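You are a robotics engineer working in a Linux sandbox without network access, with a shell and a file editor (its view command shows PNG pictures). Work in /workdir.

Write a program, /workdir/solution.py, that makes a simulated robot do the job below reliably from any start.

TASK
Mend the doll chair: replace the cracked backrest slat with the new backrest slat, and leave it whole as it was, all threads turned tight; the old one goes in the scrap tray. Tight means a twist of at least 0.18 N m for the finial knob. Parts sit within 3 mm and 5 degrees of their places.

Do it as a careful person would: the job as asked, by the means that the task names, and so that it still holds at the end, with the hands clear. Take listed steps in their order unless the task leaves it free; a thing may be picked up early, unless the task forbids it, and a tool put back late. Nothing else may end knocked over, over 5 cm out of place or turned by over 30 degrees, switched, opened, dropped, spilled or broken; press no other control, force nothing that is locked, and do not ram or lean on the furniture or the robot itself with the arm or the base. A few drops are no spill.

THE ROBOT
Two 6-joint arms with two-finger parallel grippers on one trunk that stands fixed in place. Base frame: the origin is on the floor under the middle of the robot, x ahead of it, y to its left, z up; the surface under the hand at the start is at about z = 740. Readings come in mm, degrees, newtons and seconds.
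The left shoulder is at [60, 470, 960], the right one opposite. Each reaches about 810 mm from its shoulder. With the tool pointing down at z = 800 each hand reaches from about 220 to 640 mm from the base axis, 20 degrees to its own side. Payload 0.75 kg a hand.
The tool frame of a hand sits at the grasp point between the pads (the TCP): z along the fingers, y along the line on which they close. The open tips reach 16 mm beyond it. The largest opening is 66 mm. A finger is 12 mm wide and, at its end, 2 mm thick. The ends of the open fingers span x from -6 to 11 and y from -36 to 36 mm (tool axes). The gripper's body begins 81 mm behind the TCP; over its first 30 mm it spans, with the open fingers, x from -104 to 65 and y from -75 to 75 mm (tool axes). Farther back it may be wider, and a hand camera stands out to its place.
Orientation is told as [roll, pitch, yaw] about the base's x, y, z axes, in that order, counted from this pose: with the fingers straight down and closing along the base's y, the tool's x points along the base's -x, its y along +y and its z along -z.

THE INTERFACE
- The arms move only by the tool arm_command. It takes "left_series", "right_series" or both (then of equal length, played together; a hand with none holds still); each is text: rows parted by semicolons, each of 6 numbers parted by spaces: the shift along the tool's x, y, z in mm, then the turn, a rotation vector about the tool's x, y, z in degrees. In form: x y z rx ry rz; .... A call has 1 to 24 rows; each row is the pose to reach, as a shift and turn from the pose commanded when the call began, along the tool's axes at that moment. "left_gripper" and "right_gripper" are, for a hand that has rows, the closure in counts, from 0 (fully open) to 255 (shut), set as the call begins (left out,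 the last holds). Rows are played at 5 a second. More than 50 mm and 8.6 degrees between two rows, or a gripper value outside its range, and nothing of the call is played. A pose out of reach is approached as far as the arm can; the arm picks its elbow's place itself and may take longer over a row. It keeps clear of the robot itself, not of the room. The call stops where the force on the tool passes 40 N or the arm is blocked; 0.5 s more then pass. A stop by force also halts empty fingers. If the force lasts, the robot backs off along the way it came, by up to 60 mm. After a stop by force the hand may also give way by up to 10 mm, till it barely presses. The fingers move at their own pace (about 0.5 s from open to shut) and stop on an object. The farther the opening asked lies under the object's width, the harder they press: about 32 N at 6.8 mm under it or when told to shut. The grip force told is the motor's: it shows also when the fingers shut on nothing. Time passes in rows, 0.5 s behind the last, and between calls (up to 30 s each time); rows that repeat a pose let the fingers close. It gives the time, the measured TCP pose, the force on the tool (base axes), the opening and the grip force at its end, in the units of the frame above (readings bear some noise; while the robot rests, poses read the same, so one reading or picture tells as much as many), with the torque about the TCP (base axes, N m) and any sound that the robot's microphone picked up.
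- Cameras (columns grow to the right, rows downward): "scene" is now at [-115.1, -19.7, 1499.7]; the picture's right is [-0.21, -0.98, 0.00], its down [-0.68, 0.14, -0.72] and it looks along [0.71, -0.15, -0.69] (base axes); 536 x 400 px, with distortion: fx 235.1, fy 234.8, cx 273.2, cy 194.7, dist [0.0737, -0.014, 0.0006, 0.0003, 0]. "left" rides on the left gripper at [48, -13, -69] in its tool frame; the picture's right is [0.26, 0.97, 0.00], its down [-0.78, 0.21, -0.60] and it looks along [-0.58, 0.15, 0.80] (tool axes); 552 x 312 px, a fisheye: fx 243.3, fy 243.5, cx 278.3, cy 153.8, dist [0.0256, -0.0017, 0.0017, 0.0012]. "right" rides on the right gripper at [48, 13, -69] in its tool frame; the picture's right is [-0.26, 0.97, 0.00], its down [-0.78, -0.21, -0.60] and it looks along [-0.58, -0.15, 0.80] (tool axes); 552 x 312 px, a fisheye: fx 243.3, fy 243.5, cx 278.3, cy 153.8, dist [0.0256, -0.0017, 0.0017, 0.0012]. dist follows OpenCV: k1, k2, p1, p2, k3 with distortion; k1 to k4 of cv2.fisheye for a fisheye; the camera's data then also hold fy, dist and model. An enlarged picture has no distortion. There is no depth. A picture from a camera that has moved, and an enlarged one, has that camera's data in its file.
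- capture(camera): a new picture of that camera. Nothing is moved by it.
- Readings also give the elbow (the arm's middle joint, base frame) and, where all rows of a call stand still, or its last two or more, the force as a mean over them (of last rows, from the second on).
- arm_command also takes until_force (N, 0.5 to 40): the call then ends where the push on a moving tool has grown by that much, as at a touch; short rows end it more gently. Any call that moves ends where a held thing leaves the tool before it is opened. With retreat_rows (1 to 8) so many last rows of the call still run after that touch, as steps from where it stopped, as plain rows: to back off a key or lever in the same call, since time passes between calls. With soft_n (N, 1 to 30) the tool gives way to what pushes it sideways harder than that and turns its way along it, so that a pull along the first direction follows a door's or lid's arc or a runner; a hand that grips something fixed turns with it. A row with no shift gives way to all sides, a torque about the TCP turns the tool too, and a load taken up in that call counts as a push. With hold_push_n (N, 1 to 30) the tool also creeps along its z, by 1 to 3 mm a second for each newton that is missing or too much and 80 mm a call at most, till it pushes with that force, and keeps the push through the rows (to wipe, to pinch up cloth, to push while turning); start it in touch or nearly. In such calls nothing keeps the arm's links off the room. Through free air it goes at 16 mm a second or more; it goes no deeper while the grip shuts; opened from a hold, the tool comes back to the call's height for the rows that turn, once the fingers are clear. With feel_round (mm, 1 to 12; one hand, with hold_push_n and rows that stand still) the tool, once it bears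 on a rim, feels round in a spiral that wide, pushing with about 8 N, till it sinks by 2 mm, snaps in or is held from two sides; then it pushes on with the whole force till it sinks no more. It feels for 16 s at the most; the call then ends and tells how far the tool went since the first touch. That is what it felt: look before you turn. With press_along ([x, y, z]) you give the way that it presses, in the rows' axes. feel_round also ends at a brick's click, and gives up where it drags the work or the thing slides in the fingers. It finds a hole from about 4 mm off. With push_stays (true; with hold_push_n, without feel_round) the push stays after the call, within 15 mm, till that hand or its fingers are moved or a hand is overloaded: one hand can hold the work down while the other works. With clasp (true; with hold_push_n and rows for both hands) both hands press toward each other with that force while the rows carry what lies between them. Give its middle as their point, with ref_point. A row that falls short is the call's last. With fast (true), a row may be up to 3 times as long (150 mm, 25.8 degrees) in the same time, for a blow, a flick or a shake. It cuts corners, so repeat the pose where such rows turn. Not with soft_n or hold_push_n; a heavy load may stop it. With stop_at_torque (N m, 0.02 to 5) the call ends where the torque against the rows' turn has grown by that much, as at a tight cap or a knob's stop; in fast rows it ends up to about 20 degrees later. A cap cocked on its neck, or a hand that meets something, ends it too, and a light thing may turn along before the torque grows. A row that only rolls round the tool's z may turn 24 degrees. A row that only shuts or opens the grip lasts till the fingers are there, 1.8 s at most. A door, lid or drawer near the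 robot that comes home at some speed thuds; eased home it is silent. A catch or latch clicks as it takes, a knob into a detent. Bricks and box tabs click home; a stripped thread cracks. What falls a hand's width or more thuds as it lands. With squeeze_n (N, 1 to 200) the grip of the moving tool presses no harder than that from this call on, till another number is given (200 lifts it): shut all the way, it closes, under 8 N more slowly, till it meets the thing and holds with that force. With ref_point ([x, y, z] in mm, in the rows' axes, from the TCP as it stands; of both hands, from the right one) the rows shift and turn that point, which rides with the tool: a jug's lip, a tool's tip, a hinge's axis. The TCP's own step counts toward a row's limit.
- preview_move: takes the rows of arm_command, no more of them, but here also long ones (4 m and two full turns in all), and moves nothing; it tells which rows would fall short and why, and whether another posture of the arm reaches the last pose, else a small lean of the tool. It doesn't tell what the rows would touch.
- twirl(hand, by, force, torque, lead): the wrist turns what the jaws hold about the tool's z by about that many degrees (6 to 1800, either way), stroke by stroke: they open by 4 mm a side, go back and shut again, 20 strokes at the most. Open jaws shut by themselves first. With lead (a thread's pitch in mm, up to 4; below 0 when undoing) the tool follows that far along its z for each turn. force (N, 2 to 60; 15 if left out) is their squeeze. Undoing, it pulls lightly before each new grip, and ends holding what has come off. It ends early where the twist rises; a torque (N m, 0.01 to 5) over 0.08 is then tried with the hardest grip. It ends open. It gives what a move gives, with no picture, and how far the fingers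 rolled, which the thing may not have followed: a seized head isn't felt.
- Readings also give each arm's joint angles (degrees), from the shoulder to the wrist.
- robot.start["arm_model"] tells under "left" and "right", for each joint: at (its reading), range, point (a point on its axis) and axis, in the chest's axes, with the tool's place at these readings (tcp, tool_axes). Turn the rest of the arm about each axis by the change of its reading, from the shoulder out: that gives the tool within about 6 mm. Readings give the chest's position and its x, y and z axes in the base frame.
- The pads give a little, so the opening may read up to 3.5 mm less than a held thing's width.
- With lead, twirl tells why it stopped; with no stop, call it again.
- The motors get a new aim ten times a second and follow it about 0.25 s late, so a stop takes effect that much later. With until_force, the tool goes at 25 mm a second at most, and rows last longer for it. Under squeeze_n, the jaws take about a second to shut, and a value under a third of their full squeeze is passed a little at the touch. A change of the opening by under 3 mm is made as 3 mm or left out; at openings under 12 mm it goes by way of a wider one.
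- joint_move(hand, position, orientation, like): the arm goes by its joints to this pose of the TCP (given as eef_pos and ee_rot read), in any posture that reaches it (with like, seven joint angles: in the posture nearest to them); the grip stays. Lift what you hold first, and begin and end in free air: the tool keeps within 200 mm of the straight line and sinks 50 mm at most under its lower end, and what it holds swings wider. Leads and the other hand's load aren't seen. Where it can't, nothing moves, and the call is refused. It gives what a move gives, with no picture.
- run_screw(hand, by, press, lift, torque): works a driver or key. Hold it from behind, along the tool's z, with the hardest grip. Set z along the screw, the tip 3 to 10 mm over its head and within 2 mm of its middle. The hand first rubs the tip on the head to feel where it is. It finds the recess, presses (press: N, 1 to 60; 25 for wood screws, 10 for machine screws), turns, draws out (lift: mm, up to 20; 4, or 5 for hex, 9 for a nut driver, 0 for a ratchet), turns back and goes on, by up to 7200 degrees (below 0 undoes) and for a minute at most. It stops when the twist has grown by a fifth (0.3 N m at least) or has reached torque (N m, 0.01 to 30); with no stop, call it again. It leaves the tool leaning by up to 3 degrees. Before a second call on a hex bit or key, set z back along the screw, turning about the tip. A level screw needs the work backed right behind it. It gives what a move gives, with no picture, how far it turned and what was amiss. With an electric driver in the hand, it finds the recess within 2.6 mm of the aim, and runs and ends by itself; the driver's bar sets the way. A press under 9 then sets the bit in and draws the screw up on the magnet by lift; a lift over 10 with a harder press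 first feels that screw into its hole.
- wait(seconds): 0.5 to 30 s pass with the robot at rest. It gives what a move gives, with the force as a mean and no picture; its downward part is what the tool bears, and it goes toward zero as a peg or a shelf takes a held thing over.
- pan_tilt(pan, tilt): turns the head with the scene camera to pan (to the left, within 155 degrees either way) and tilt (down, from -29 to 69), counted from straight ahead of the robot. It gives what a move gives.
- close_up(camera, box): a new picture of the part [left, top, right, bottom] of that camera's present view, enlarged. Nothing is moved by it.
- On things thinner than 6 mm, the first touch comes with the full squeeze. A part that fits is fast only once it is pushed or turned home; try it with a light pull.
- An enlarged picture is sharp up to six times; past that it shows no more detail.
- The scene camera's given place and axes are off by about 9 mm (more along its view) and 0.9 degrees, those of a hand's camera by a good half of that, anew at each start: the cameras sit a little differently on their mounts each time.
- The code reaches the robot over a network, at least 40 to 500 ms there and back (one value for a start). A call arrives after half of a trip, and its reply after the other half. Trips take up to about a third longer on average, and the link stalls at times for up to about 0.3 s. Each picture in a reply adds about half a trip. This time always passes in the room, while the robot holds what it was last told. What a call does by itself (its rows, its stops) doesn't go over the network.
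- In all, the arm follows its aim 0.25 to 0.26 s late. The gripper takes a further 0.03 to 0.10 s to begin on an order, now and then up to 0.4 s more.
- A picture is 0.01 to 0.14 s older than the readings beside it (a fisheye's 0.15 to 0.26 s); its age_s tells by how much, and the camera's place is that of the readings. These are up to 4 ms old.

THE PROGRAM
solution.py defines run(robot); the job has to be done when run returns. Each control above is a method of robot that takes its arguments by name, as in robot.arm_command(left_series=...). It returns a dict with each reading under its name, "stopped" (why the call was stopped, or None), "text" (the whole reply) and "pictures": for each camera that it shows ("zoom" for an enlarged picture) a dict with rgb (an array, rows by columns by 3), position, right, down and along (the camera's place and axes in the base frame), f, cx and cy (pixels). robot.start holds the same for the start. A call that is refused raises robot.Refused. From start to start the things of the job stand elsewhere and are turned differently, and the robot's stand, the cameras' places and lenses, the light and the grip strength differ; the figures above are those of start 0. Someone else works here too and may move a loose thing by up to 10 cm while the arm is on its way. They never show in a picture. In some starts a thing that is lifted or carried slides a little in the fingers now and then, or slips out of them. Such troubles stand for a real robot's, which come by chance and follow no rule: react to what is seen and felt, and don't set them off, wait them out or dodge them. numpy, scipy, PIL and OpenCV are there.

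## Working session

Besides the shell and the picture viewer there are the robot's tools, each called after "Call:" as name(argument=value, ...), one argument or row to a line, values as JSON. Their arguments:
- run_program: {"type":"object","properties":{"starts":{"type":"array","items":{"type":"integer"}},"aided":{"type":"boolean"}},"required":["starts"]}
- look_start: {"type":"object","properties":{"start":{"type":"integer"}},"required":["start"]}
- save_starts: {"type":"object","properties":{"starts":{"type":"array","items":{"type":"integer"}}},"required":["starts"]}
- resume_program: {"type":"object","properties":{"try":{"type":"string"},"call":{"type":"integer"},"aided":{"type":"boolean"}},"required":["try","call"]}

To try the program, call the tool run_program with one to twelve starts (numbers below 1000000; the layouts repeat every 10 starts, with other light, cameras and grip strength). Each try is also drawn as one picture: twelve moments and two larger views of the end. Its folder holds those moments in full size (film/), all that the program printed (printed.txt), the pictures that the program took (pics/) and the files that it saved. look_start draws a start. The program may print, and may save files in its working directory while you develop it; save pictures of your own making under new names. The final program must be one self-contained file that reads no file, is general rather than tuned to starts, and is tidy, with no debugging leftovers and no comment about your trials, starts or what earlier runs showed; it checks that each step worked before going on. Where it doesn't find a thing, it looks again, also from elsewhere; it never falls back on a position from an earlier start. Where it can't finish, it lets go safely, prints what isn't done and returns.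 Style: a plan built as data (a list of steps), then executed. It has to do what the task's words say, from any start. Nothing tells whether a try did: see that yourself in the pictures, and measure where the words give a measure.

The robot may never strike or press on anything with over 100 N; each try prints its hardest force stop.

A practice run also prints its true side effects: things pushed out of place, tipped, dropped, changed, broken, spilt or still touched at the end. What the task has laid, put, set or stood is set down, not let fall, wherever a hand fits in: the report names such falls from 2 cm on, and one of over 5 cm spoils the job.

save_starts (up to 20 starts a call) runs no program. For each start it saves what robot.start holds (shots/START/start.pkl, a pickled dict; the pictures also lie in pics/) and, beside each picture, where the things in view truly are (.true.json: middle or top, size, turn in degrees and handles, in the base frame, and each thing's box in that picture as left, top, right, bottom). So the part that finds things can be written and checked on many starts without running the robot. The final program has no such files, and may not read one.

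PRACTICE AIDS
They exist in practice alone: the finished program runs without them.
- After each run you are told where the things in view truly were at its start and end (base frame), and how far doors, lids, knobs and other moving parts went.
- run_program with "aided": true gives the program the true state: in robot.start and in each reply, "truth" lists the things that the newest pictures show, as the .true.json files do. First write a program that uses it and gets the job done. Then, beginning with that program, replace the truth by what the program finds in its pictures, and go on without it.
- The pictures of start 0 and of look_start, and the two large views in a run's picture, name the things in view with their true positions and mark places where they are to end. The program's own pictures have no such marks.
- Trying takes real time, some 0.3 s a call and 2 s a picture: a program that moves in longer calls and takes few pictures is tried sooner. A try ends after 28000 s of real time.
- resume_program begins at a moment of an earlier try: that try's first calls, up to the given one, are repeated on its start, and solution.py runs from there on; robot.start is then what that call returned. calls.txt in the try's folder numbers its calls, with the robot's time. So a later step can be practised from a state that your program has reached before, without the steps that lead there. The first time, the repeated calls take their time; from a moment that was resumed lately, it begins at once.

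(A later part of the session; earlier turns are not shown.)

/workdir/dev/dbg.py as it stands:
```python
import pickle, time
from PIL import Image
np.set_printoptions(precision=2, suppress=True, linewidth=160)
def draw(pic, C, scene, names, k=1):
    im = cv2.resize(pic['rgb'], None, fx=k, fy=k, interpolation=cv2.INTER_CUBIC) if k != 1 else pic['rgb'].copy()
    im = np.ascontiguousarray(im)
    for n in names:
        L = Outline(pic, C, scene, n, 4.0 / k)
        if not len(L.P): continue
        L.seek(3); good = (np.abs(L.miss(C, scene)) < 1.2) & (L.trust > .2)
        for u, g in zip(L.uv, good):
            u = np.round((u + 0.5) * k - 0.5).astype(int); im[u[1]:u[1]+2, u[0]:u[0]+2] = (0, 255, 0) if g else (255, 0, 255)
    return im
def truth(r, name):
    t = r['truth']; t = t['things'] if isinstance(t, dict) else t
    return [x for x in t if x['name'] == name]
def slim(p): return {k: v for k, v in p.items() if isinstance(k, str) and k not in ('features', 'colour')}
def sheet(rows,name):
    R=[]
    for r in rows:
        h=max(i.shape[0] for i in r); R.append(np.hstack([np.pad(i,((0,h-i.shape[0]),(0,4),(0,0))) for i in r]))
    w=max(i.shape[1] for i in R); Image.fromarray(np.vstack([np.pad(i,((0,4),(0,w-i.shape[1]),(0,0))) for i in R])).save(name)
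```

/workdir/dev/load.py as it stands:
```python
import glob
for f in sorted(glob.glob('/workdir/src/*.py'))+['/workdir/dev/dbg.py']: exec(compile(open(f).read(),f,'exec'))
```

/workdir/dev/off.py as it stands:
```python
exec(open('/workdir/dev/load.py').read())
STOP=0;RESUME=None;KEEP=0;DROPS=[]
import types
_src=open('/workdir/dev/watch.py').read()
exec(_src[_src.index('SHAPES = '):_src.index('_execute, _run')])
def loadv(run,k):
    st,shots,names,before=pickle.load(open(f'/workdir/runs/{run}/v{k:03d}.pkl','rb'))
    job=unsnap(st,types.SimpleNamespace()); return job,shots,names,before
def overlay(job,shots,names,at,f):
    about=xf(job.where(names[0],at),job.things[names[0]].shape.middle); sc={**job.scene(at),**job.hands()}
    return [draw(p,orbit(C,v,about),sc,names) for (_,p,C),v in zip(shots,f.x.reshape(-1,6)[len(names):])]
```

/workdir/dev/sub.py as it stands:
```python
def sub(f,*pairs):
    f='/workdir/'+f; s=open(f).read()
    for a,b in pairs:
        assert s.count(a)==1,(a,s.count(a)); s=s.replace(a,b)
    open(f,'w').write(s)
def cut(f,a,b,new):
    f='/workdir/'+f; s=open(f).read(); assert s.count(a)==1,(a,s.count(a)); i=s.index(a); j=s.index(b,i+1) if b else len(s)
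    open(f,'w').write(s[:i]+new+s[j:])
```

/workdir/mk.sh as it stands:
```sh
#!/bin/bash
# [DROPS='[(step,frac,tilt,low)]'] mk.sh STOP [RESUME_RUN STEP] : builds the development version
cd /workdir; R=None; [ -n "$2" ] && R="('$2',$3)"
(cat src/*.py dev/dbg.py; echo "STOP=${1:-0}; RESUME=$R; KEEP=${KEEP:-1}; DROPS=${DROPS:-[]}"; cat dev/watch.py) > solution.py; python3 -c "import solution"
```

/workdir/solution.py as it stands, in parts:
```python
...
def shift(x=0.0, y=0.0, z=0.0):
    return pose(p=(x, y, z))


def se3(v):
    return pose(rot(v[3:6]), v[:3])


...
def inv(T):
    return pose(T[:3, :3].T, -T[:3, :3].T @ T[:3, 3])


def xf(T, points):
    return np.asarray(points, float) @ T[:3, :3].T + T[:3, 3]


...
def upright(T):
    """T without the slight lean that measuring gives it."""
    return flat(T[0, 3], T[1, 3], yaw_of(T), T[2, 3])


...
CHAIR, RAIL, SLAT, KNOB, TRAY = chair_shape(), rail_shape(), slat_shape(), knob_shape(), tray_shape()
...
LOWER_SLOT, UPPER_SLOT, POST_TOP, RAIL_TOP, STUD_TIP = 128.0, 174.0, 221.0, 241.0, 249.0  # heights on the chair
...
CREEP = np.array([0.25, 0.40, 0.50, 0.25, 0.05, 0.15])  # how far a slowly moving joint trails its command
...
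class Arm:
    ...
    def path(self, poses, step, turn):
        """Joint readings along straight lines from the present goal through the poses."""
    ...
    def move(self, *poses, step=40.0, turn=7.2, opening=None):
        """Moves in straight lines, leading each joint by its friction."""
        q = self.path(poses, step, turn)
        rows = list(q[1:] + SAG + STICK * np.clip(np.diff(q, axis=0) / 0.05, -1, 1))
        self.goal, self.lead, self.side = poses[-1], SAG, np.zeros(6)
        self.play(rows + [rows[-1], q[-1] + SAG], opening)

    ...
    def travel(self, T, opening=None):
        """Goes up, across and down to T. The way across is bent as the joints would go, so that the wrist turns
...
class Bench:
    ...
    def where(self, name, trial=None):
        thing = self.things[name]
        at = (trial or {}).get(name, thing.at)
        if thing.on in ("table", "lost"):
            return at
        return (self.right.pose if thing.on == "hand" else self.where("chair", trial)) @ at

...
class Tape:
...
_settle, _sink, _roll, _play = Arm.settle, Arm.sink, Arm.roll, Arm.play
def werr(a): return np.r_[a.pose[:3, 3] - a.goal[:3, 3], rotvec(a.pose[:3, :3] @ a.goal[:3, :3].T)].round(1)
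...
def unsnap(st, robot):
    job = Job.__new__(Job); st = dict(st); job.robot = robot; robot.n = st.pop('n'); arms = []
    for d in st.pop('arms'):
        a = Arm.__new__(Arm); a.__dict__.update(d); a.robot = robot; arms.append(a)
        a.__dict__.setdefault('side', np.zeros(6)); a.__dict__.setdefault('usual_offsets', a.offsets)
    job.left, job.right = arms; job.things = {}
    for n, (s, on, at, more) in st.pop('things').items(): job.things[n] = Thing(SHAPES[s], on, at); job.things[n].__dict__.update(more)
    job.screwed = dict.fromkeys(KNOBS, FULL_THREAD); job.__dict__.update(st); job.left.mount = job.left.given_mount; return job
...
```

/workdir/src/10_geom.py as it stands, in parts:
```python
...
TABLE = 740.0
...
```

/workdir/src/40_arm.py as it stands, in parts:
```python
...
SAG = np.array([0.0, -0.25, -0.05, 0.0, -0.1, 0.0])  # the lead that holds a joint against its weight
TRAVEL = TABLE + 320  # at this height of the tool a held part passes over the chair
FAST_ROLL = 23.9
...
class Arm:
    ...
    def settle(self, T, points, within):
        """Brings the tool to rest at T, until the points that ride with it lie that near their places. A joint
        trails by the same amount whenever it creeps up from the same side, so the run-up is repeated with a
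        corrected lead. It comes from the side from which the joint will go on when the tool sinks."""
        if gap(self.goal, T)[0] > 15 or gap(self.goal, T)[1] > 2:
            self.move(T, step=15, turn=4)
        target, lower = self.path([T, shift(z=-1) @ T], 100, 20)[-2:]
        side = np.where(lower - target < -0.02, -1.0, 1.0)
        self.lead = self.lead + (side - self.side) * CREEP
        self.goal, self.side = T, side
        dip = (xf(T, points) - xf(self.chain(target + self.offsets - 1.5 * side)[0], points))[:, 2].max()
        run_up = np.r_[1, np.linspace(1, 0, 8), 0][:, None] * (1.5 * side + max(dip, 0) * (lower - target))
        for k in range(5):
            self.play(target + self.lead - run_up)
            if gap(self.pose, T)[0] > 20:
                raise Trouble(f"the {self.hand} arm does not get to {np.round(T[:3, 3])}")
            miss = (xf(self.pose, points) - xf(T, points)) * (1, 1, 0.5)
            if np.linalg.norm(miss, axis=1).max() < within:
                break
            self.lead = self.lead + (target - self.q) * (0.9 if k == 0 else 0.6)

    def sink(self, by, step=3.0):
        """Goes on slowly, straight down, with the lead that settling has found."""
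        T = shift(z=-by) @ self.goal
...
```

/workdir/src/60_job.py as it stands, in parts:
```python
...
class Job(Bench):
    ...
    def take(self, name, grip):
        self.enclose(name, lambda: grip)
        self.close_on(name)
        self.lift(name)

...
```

```bash
cd /workdir; cat > dev/i5.py <<'EOF'
import re,glob,sys,numpy as np
np.set_printoptions(precision=1,suppress=True,linewidth=200)
allr=[]
for f in sorted(sum((glob.glob(f'/workdir/runs/{r}_start*/dev.txt') for r in sys.argv[1:]),[])):
    run=f.split('/')[-2]; segs=re.split(r'== step ',open(f).read())
    def ev(seg): return [(np.array(m.group(1).split(),float),np.array(m.group(2).split(),float)) for m in re.finditer(r'settle \d+ \[([^\]]*)\];\s+sink \[([^\]]*)\]',seg)]
    if len(segs)<15: continue
    off=[ev(s)[0][1][:2] for s in segs[8:11] if ev(s)]
    on=[e[1][:2] for s in segs[11:14] for e in ev(s)[1:]]
    on0=[e[0][:2] for s in segs[11:14] for e in ev(s)[1:]]
    allr.append((np.mean(off,0),np.array(on),np.array(on0)))
    print(run[4:],'off',np.mean(off,0),'on',np.mean(on,0),'sd',np.std(on,0),len(on),'settle',np.mean(on0,0))
on=np.vstack([a[1] for a in allr]); on0=np.vstack([a[2] for a in allr]); print('all',on.mean(0),on.std(0),'within',np.vstack([a[1]-a[1].mean(0) for a in allr]).std(0), 'settle',on0.mean(0),on0.std(0),'diff',(on-on0).mean(0),(on-on0).std(0))
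print(np.corrcoef([a[0][0] for a in allr],[a[1][:,0].mean() for a in allr])[0,1].round(2),np.corrcoef([a[0][1] for a in allr],[a[1][:,1].mean() for a in allr])[0,1].round(2))
EOF
python3 dev/i5.py 034 035
```

```text
start30 off [-0.3  0.8] on [-0.1  0.3] sd [0.4 0.1] 3 settle [-0.1 -0.1]
start31 off [-0.1  0.5] on [-0.2 -0.2] sd [0.4 0.5] 3 settle [-0.3 -0.4]
start32 off [-0.6  0.7] on [-0.1  0.7] sd [1.1 0.3] 3 settle [0.3 0.6]
start33 off [-1.2  0.6] on [-0.6  0.8] sd [0.9 0.7] 5 settle [-0.1 -0. ]
start34 off [-0.5  0.3] on [-0.1  0.6] sd [0.6 0.3] 3 settle [-0.3  0.1]
start35 off [-0.6  1.1] on [0.1 0.6] sd [0.3 0.6] 3 settle [0.1 0. ]
start36 off [-0.7  0.9] on [-0.3  0.4] sd [0.6 0.4] 5 settle [0.4 0.2]
start37 off [-0.2  1.4] on [-0.6  0.6] sd [0.4 0.9] 3 settle [-0.1  0.1]
start38 off [-0.1  1. ] on [-0.6  0.8] sd [0.2 0.4] 3 settle [-0.3  0.3]
start44 off [0.  1.2] on [-0.5  0.2] sd [0.4 0. ] 3 settle [-0.  -0.1]
start45 off [-0.9  0.8] on [-0.6  1.3] sd [0.4 0.7] 6 settle [ 0.3 -0.1]
start42 off [-0.9  1.2] on [-0.4  0.8] sd [0.2 0.5] 4 settle [0.2 0.2]
start50 off [-0.8  0.8] on [-0.7  0.8] sd [0.4 0.8] 4 settle [-0.1  0. ]
start51 off [-0.1  0.8] on [-0.6  0.1] sd [0.2 0.2] 3 settle [-0.3  0.2]
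start52 off [0.  0.6] on [0.1 0.7] sd [0.4 0.4] 3 settle [-0.1 -0.2]
start53 off [-0.4  1. ] on [0.1 0.7] sd [0.3 0.6] 5 settle [0.1 0. ]
start54 off [-0.1  1. ] on [-1.   0.5] sd [0.4 0.5] 3 settle [-0.1  0.2]
start55 off [-1.   1.7] on [-0.8  0.6] sd [0.4 0.4] 3 settle [ 0.  -0.2]
start56 off [-0.3  0.4] on [-0.2  1. ] sd [1.  0.6] 6 settle [-0.   0.2]
start57 off [-0.5  0.4] on [-0.1  0.6] sd [0.6 0.4] 6 settle [-0.1  0. ]
start58 off [-0.1  0.6] on [-0.2 -0.1] sd [0.3 0.1] 3 settle [ 0.  -0.2]
start59 off [-1.1  0.4] on [-0.5  0.7] sd [0.6 0.4] 5 settle [0.2 0.2]
all [-0.4  0.6] [0.6 0.6] within [0.6 0.5] settle [0.  0.1] [0.5 0.4] diff [-0.4  0.6] [0.7 0.6]
0.2 0.05
```

```bash
cd /workdir; cat >> dev/i5.py <<'EOF'
d=on-on0; t=d@np.array([-.67,.74]); r=d@np.array([.74,.67])
print('tangential',np.sort(t)); print('radial',np.sort(r)); print(t.mean(),t.std(),r.mean(),r.std())
print('settle t',(on0@np.array([-.67,.74])).std(),'r',(on0@np.array([.74,.67])).std())
EOF
python3 dev/i5.py 034 035 | tail -8; python3 - <<'EOF'
exec(open('/workdir/dev/off.py').read())
job,shots,names,before=loadv('044_start49',4); a=job.right
log=pickle.load(open('runs/044_start49/log.pkl','rb'))
print('lead',a.lead,'side',a.side)
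prev=None
for n,name,kw,r in log:
    if name=='arm_command' and 'right_series' in kw and 246<n<310:
        a.take(r); print(n,len(kw['right_series'].split(';')),a.q.round(2),r['right_eef_pos'],r['right_ft_force'])
EOF
```

```text
tangential [-0.3 -0.2 -0.2 -0.1 -0.1 -0.1 -0.1 -0.  -0.  -0.  -0.   0.   0.   0.   0.   0.1  0.1  0.1  0.1  0.1  0.1  0.2  0.2  0.2  0.2  0.2  0.2  0.2  0.3  0.3  0.3  0.3  0.3  0.4  0.4  0.4  0.4  0.4  0.4
  0.4  0.4  0.4  0.5  0.5  0.5  0.5  0.5  0.6  0.7  0.8  0.8  0.8  0.9  0.9  0.9  0.9  0.9  0.9  0.9  1.   1.   1.   1.   1.   1.1  1.2  1.2  1.2  1.3  1.3  1.3  1.4  1.4  1.4  1.5  1.5  1.6  1.6
  1.7  1.7  1.8  1.9  1.9  2.   3.3]
radial [-1.2 -1.1 -1.1 -1.  -1.  -0.9 -0.8 -0.8 -0.8 -0.7 -0.6 -0.6 -0.5 -0.5 -0.5 -0.5 -0.4 -0.4 -0.4 -0.4 -0.4 -0.4 -0.3 -0.3 -0.3 -0.3 -0.2 -0.2 -0.2 -0.1 -0.1 -0.1 -0.1 -0.1 -0.  -0.  -0.  -0.   0.
  0.1  0.1  0.1  0.1  0.1  0.2  0.2  0.2  0.2  0.2  0.2  0.3  0.3  0.3  0.3  0.3  0.3  0.3  0.3  0.4  0.4  0.4  0.4  0.5  0.5  0.6  0.6  0.6  0.6  0.6  0.7  0.8  0.8  0.8  0.8  0.8  0.8  0.8  0.8
  1.   1.   1.1  1.3  1.3  1.6  1.8]
0.6661764705882354 0.6524328620221139 0.10411764705882355 0.6263297085451307
settle t 0.42941151265101385 r 0.42609760793495344
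lead [ 0.21  0.14  0.41 -0.03 -0.16  0.1 ] side [ 1.  1.  1.  1. -1.  1.]
250 4 [44.22 20.29 66.56 -5.37 91.6  57.13] [406.3, -159.3, 1038.5] [1.0, 1.4, 0.3]
251 10 [44.09 19.51 67.23 -5.22 91.09 57.1 ] [405.6, -160.7, 1041.2] [0.8, -0.5, 1.4]
252 10 [44.11 19.52 67.1  -5.75 91.12 57.21] [407.0, -161.7, 1042.0] [0.5, 0.5, 1.1]
253 12 [44.15 19.76 72.96 -5.33 85.27 57.21] [406.1, -160.0, 1009.3] [1.5, 0.6, 1.4]
257 6 [43.94 19.86 75.31 -5.46 82.62 57.25] [407.7, -161.3, 996.3] [1.4, 0.2, 0.9]
261 8 [44.   19.72 66.59 -5.38 91.78 57.17] [406.4, -161.7, 1042.9] [-2.0, -1.0, -1.3]
262 4 [45.75 18.65 69.01 -8.87 88.51 58.36] [406.9, -158.2, 1040.6] [3.2, 2.4, 1.1]
263 10 [45.79 18.08 69.42 -8.94 88.62 58.88] [405.1, -159.9, 1043.0] [0.3, -0.2, 0.3]
264 10 [45.81 18.29 69.31 -9.04 88.46 58.32] [406.1, -159.2, 1042.0] [-1.3, -1.2, -0.2]
265 10 [45.68 17.87 69.56 -9.12 88.2  58.77] [406.6, -160.5, 1044.1] [0.1, -0.8, 0.3]
266 10 [45.82 17.9  69.64 -8.99 88.29 58.72] [405.2, -159.7, 1043.4] [0.2, 0.2, 1.0]
267 10 [45.83 17.92 69.75 -9.4  88.05 58.87] [406.5, -160.3, 1042.9] [1.7, 0.0, 1.5]
268 12 [45.86 18.19 75.36 -8.68 82.26 59.25] [405.0, -157.6, 1010.9] [0.5, 0.6, -0.1]
272 7 [45.84 18.16 69.06 -8.81 88.86 58.29] [404.8, -159.0, 1044.2] [0.5, -1.2, -0.2]
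273 10 [45.93 17.76 69.99 -9.15 88.14 58.97] [404.4, -160.0, 1042.7] [0.2, -0.2, 0.1]
274 10 [45.85 17.95 69.39 -8.9  88.51 58.61] [404.9, -159.3, 1044.2] [-0.2, -0.4, 0.5]
275 10 [45.99 17.92 69.81 -9.4  88.19 58.74] [405.2, -159.8, 1042.5] [2.3, 0.1, 1.2]
276 12 [46.01 18.21 75.8  -9.2  82.06 59.25] [404.8, -158.6, 1008.7] [2.2, 1.4, 0.6]
280 6 [46.05 17.57 77.19 -9.37 80.41 59.35] [404.8, -158.7, 1006.8] [-0.9, -1.6, 13.6]
284 8 [46.18 17.86 69.2  -9.04 88.83 58.6 ] [403.0, -158.1, 1046.0] [-2.6, -2.2, -1.8]
285 10 [45.82 18.12 69.27 -8.77 88.45 58.69] [405.3, -158.5, 1043.5] [-0.6, -0.3, 1.1]
286 10 [45.82 18.05 69.81 -9.37 88.19 58.69] [406.1, -160.6, 1041.5] [1.0, 0.7, 1.5]
287 10 [45.95 17.88 69.69 -9.32 88.41 58.77] [404.9, -160.2, 1043.4] [-0.8, -0.2, 1.5]
288 10 [45.89 18.21 69.4  -9.07 88.52 58.8 ] [405.3, -159.2, 1042.1] [-2.2, -2.0, -0.4]
289 10 [45.74 18.19 69.32 -9.26 88.36 58.65] [407.1, -160.0, 1042.9] [0.6, 0.8, 1.1]
290 12 [45.75 18.37 75.03 -8.92 82.61 59.26] [406.3, -158.7, 1011.3] [0.4, 0.9, 0.7]
294 7 [45.78 18.38 68.71 -8.97 88.88 58.8 ] [406.5, -158.8, 1044.4] [1.5, 1.9, 1.4]
295 3 [44.35 19.55 67.21 -5.76 91.01 57.46] [405.8, -160.2, 1041.2] [0.0, 0.7, -0.1]
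296 10 [44.5  19.59 67.42 -5.96 90.88 57.64] [405.3, -159.9, 1039.8] [0.3, -0.6, -0.1]
297 10 [44.21 19.57 67.25 -6.04 91.01 57.53] [407.1, -161.8, 1040.9] [0.6, 1.1, 1.2]
298 10 [44.38 19.43 67.45 -6.03 90.94 57.4 ] [405.8, -161.2, 1041.0] [1.0, 0.6, 0.0]
299 12 [44.45 19.55 73.61 -5.74 84.74 57.7 ] [404.9, -159.7, 1007.7] [1.7, 1.0, 1.5]
303 6 [44.38 19.62 75.48 -5.83 82.73 57.64] [405.4, -160.4, 997.4] [0.0, -1.2, 1.7]
307 23 [44.44 23.38 86.31 -5.85 68.14 57.64] [404.7, -158.6, 912.0] [0.1, 0.1, 4.2]
308 3 [44.42 23.31 86.7  -5.83 67.6  57.54] [404.7, -158.7, 910.7] [1.2, 0.2, 1.7]
309 8 [44.44 21.55 81.34 -5.75 75.12 57.36] [405.8, -158.1, 951.6] [2.4, 2.7, 0.2]
```

```bash
cd /workdir; cat > dev/exp1.py <<'EOF'

def run(robot):
    tape = Tape(robot); out = sys.stdout; sys.stdout = open('dev.txt', 'w', buffering=1)
    job = unsnap(pickle.load(open(f'/workdir/runs/{RESUME[0]}/step{RESUME[1]:02d}.pkl', 'rb')), tape); a = job.right
    rng = np.random.default_rng(0); ROLLS = np.array([1, 0, 0, 1, 0, 1]); res = {}
    T0 = upright(job.where('chair')) @ shift(z=STUD_TIP + 10) @ SLAT.grip
    a.travel(shift(z=18) @ T0)
    pts = xf(inv(SLAT.grip), [(-68, 0, 0), (68, 0, 0)])
    for i in range(33):
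        mode = i % 3
        T = T0 @ se3(np.r_[rng.normal(0, 2, 2), 0, rng.normal(0, .7, 3)])
        _settle(a, T, pts, 0.8); e0 = werr(a); q0 = a.q - (a.path([T], 100, 20)[-1])
        k = (0, 1, 0.5)[mode]
        keep = a.lead.copy(); a.lead = a.lead - a.side * CREEP * ROLLS * k
        _sink(a, 32); e1 = werr(a); q1 = a.q - a.path([a.goal], 100, 20)[-1]; a.lead = keep
        print(mode, e0, e1, (q1 - q0).round(2)); res.setdefault(mode, []).append(np.r_[e1[:3], (e1 - e0)[:2] @ [[-.67, .74], [.74, .67]], q1 - q0])
        a.move(shift(z=34) @ a.goal, step=8)
    for m, r in res.items(): print(m, 'mean', np.mean(r, 0).round(2), 'sd', np.std(r, 0).round(2))
    sys.stdout = out
EOF
./mk.sh 0 035_start49 11; cat dev/exp1.py >> solution.py; python3 -c "import solution"
```

```text
(no output)
```

Call:
resume_program(
  try="035_start49",
  call=233,
)

```text
start 49: the program ran to its end; ended at 972 s after 198 calls; force stops 0; side effects: none; picture: runs/045_start49/film.png
truly, at the start (base frame, mm): doll chair middle [365.0, -66.0, 864.0], turned -80.0 degrees; backrest slat middle [305.0, -254.0, 763.0], turned -104.0 degrees; backrest slat middle [428.0, -56.0, 937.0], turned -80.0 degrees; crest rail middle [428.0, -56.0, 977.0], turned -80.0 degrees; finial knob middle [415.0, 18.0, 998.0], turned -80.0 degrees; finial knob middle [440.0, -130.0, 998.0], turned -80.0 degrees; cracked backrest slat middle [428.0, -56.0, 891.0], turned -80.0 degrees; doll scrap top [486.0, -326.0, 744.0], turned -95.0 degrees; short spacer middle [322.0, 302.0, 750.0], turned 0.0 degrees
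truly, at the end (base frame, mm): doll chair middle [424.0, -107.0, 864.0], turned 163.0 degrees; backrest slat middle [305.0, -254.0, 763.0], turned -104.0 degrees; backrest slat middle [522.0, -454.0, 763.0], turned 177.0 degrees; crest rail middle [536.0, -529.0, 756.0], turned 177.0 degrees; finial knob middle [340.0, -536.0, 757.0], turned 155.0 degrees; finial knob middle [401.0, -479.0, 757.0], turned 110.0 degrees; cracked backrest slat middle [490.0, -326.0, 767.0], turned -5.0 degrees; doll scrap top [486.0, -326.0, 744.0], turned -95.0 degrees; scrap tray middle [486.0, -326.0, 755.0], turned -95.0 degrees; short spacer middle [414.0, 301.0, 750.0], turned 2.0 degrees; short spacer middle [506.0, 302.0, 750.0], turned -1.0 degrees; short spacer middle [322.0, 302.0, 750.0], turned 0.0 degrees; short spacer middle [596.0, 301.0, 750.0], turned -2.0 degrees; long spacer middle [484.0, 372.0, 750.0], turned -1.0 degrees; long spacer middle [348.0, 373.0, 750.0], turned -180.0 degrees; short spacer middle [596.0, 372.0, 750.0], turned 1.0 degrees
```

```bash
cd /workdir; cut -c1-200 runs/045_start49/dev.txt | sort -s -k1,1
```

```text
0 [ 0.8 -0.2  1.6  0.3  0.2 -0. ] [-1.3  1.5 -3.4 -0.1  0.3 -0.1] [ 0.43  0.19  0.65 -0.23 -0.5   0.48]
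0 [ 0.1  0.4  0.8 -0.1 -0.1  0.1] [ 0.3  1.1  0.3 -0.1  0.  -0. ] [ 0.03  0.21 -0.21  0.03  0.12  0.22]
0 [-0.4  0.3 -0.6  0.  -0.2 -0.2] [-1.3  1.6 -2.   0.1  0.3 -0.2] [ 0.04  0.34 -0.25  0.37  0.24  0.1 ]
0 [ 0.   0.4  0.8 -0.2  0.   0. ] [-0.7  1.7 -1.8 -0.1  0.4 -0.1] [ 0.03  0.27  0.08  0.31 -0.08  0.14]
0 [ 0.2 -0.2 -0.7 -0.   0.3  0.1] [-0.4  1.1 -3.  -0.1  0.3 -0. ] [ 0.21  0.18  0.16 -0.06 -0.26  0.31]
0 [-0.5 -0.  -0.5  0.1  0.1 -0.2] [-1.3  0.7 -0.7 -0.1  0.3 -0.1] [ 0.14  0.13 -0.16 -0.01  0.22  0.  ]
0 [ 0.4  0.3  0.9  0.1 -0.1  0.1] [-1.3  0.4 -2.5 -0.1  0.4 -0.1] [ 0.04  0.13  0.45  0.26 -0.08  0.16]
0 [-0.5  0.   0.3 -0.1  0.1  0. ] [-1.   2.8  1.8  0.3  0.3  0. ] [ 0.11  0.22 -0.64  0.41  0.31  0.09]
0 [ 0.8 -0.4  0.   0.   0.3 -0.2] [-0.6  1.  -3.2 -0.2  0.4 -0.1] [ 0.27  0.17  0.36 -0.03 -0.33  0.19]
0 [ 0.2  0.4 -1.3  0.   0.   0. ] [-1.1  1.7 -2.3  0.1  0.5 -0.2] [ 0.07  0.3  -0.27  0.37  0.31  0.19]
0 [ 0.2 -0.3  1.1  0.  -0.1 -0.1] [-0.9  0.8 -1.   0.1  0.3 -0.1] [ 0.05  0.15  0.18  0.33 -0.13  0.13]
0 mean [-0.87  1.31 -1.62  1.59  0.1   0.13  0.21  0.03  0.16 -0.02  0.18] sd [0.48 0.62 1.53 0.6  0.64 0.12 0.07 0.36 0.21 0.26 0.12]
1 [-0.3 -0.1 -0.2  0.1  0.  -0.1] [ 0.9 -0.1  1.  -0.3 -0.  -0.3] [ 0.02  0.39 -0.83 -0.3   0.7   0.16]
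1 [-0.   0.1  1.3  0.1  0.  -0. ] [ 0.4  0.4 -0.9  0.   0.1 -0. ] [-0.02  0.18  0.15  0.04 -0.22 -0.02]
1 [ 0.  -0.3 -0.3 -0.  -0.1 -0.3] [ 0.3  0.3 -0.2 -0.2 -0.  -0.3] [ 0.04  0.29 -0.47 -0.02  0.37  0.11]
1 [ 0.1 -0.3 -0.8  0.1  0.  -0. ] [ 0.4 -0.2 -1.5 -0.1  0.1 -0.3] [ 0.04  0.21 -0.18 -0.12  0.13  0.31]
1 [ 0.1 -0.3  0.6  0.1  0.   0.1] [ 0.2  0.2 -1.8 -0.1  0.1  0.1] [ 0.05  0.24  0.09 -0.02 -0.14  0.06]
1 [-0.1 -0.4  0.5  0.  -0.2 -0. ] [ 0.8  0.2  1.4 -0.1 -0.1 -0.2] [-0.01  0.35 -0.7  -0.03  0.56  0.14]
1 [-0.1  0.2 -1.1 -0.   0.  -0. ] [-0.1  0.4 -1.  -0.1 -0.  -0. ] [ 0.04  0.1  -0.16 -0.06  0.12  0.02]
1 [-1.3 -0.2 -1.1 -0.1  0.6 -0. ] [ 1.3  0.1 -2.2 -0.1  0.   0.1] [-0.03  0.16 -0.04 -0.36 -0.53 -0.13]
1 [-0.1  0.5  0.8  0.4  0.   0. ] [ 1.8 -0.4  1.1 -0.2 -0.1 -0.2] [-0.02  0.4  -0.66 -0.5   0.62  0.14]
1 [-0.1 -0.1 -0.9 -0.3 -0.   0. ] [ 0.2  0.2 -3.1 -0.4 -0.  -0. ] [ 0.02  0.16  0.17 -0.05 -0.29  0.07]
1 [-0.2  0.4 -0.1  0.  -0.2  0. ] [ 0.5  0.8 -1.8  0.  -0.1  0.2] [-0.04  0.26 -0.07  0.04 -0.11 -0.23]
1 mean [ 0.61  0.17 -0.82 -0.37  0.73  0.01  0.25 -0.25 -0.13  0.11  0.06] sd [0.53 0.31 1.41 0.71 0.51 0.03 0.1  0.34 0.17 0.39 0.14]
2 [ 0.5 -0.7  0.6  0.   0.2  0.1] [ 0.2 -0.4 -3.  -0.1  0.2 -0.3] [ 0.09  0.07  0.58 -0.08 -0.57  0.41]
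2 [ 1.  -0.2  1.   0.1  0.1  0.1] [-0.  -0.5 -2.6 -0.1  0.3 -0.2] [ 0.06  0.08  0.56 -0.01 -0.27  0.38]
2 [-0.1  0.4 -0.8 -0.1  0.1 -0. ] [-0.7  1.8 -2.2  0.   0.5 -0.2] [ 0.04  0.29 -0.17  0.35  0.08  0.2 ]
2 [-0.4 -0.3  0.8  0.  -0.   0.2] [-0.2  0.6 -0.   0.  -0.  -0.2] [ 0.06  0.18 -0.12 -0.02 -0.04  0.44]
2 [ 0.2  0.1 -1.1  0.1  0.2 -0.2] [ 0.6  0.9  1.4  0.2  0.4 -0.2] [-0.04  0.23 -0.83  0.18  0.66 -0.07]
2 [ 0.5  0.4 -0.3 -0.1 -0.4 -0.2] [-1.2  0.9 -1.2 -0.1  0.3  0.2] [-0.02  0.16 -0.07  0.51  0.36 -0.36]
2 [ 0.3  0.1  0.6  0.  -0.3  0. ] [ 0.1  0.8 -1.6 -0.3  0.1 -0.1] [ 0.07  0.45 -0.26  0.04  0.29  0.18]
2 [ 0.   0.3  0.5 -0.1  0.1  0. ] [-0.4  1.4 -3.3  0.1  0.5 -0.2] [-0.02  0.25  0.34  0.35 -0.39  0.19]
2 [ 0.2  0.1  0.1  0.  -0.1 -0.2] [-0.  -0.  -2.  -0.2  0.3 -0.2] [-0.01  0.31 -0.06  0.05  0.21 -0.02]
2 [-0.1  1.4  2.8  0.5 -0.2  0.1] [ 0.2  0.3  1.5 -0.2 -0.1 -0.2] [ 0.06  0.15  0.02 -0.42  0.29  0.37]
2 [-0.7  1.1 -0.   0.1  0.1  0. ] [-0.5  0.2  1.  -0.1  0.2 -0. ] [-0.03  0.05 -0.29 -0.15  0.46  0.01]
2 mean [-0.17  0.55 -1.09  0.42 -0.02  0.02  0.2  -0.03  0.07  0.1   0.16] sd [0.48 0.68 1.7  0.76 0.61 0.04 0.11 0.39 0.25 0.36 0.24]
```

```bash
cd /workdir; cat > /tmp/e.py <<'EOF'
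exec(open('/workdir/dev/sub.py').read())
sub('src/40_arm.py',
('''TRAVEL = TABLE + 320''','''IDLE = np.array([0.75, 0, 0, 0.75, 0, 0.75])  # share of the trail that is taken back where a joint is to stay
TRAVEL = TABLE + 320'''),
('''        self.lead = self.lead + (side - self.side) * CREEP
        self.goal, self.side = T, side
''','''        self.lead, self.goal, self.side = self.lead + (side - self.side) * CREEP, T, side
'''),
('''            self.lead = self.lead + (target - self.q) * (0.9 if k == 0 else 0.6)
''','''            self.lead = self.lead + (target - self.q) * (0.9 if k == 0 else 0.6)
        idle = side * IDLE * (np.abs(lower - target) < 0.02)
        self.lead, self.side = self.lead - idle * CREEP, side - idle
'''))
EOF
python3 /tmp/e.py; awk 'length>120{print FILENAME": "FNR}' src/*.py; sed -n '/def settle/,/def grip/p' src/40_arm.py; KEEP=0 ./mk.sh 0; df -h /workdir | tail -1
```

```text
    def settle(self, T, points, within):
        """Brings the tool to rest at T, until the points that ride with it lie that near their places. A joint
        trails by the same amount whenever it creeps up from the same side, so the run-up is repeated with a
        corrected lead. It comes from the side from which the joint will go on when the tool sinks."""
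        if gap(self.goal, T)[0] > 15 or gap(self.goal, T)[1] > 2:
            self.move(T, step=15, turn=4)
        target, lower = self.path([T, shift(z=-1) @ T], 100, 20)[-2:]
        side = np.where(lower - target < -0.02, -1.0, 1.0)
        self.lead, self.goal, self.side = self.lead + (side - self.side) * CREEP, T, side
        dip = (xf(T, points) - xf(self.chain(target + self.offsets - 1.5 * side)[0], points))[:, 2].max()
        run_up = np.r_[1, np.linspace(1, 0, 8), 0][:, None] * (1.5 * side + max(dip, 0) * (lower - target))
        for k in range(5):
            self.play(target + self.lead - run_up)
            if gap(self.pose, T)[0] > 20:
                raise Trouble(f"the {self.hand} arm does not get to {np.round(T[:3, 3])}")
            miss = (xf(self.pose, points) - xf(T, points)) * (1, 1, 0.5)
            if np.linalg.norm(miss, axis=1).max() < within:
                break
            self.lead = self.lead + (target - self.q) * (0.9 if k == 0 else 0.6)
        idle = side * IDLE * (np.abs(lower - target) < 0.02)
        self.lead, self.side = self.lead - idle * CREEP, side - idle

    def sink(self, by, step=3.0):
        """Goes on slowly, straight down, with the lead that settling has found."""
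        T = shift(z=-by) @ self.goal
        q = self.path([T], step, 1.0)[1:] + self.lead
        self.goal = T
        self.play(list(q) + [q[-1]])

    def ease(self):
        """Takes back the lead, which would make the joints creep on during a long stay."""
        self.lead, self.side = self.lead - self.side * STICK, np.zeros(6)
        self.play(self.path([self.goal], 100, 20)[-1:] + self.lead)

    def grip(self, opening):
/dev/vda        252G   17G   65G  21% /
```

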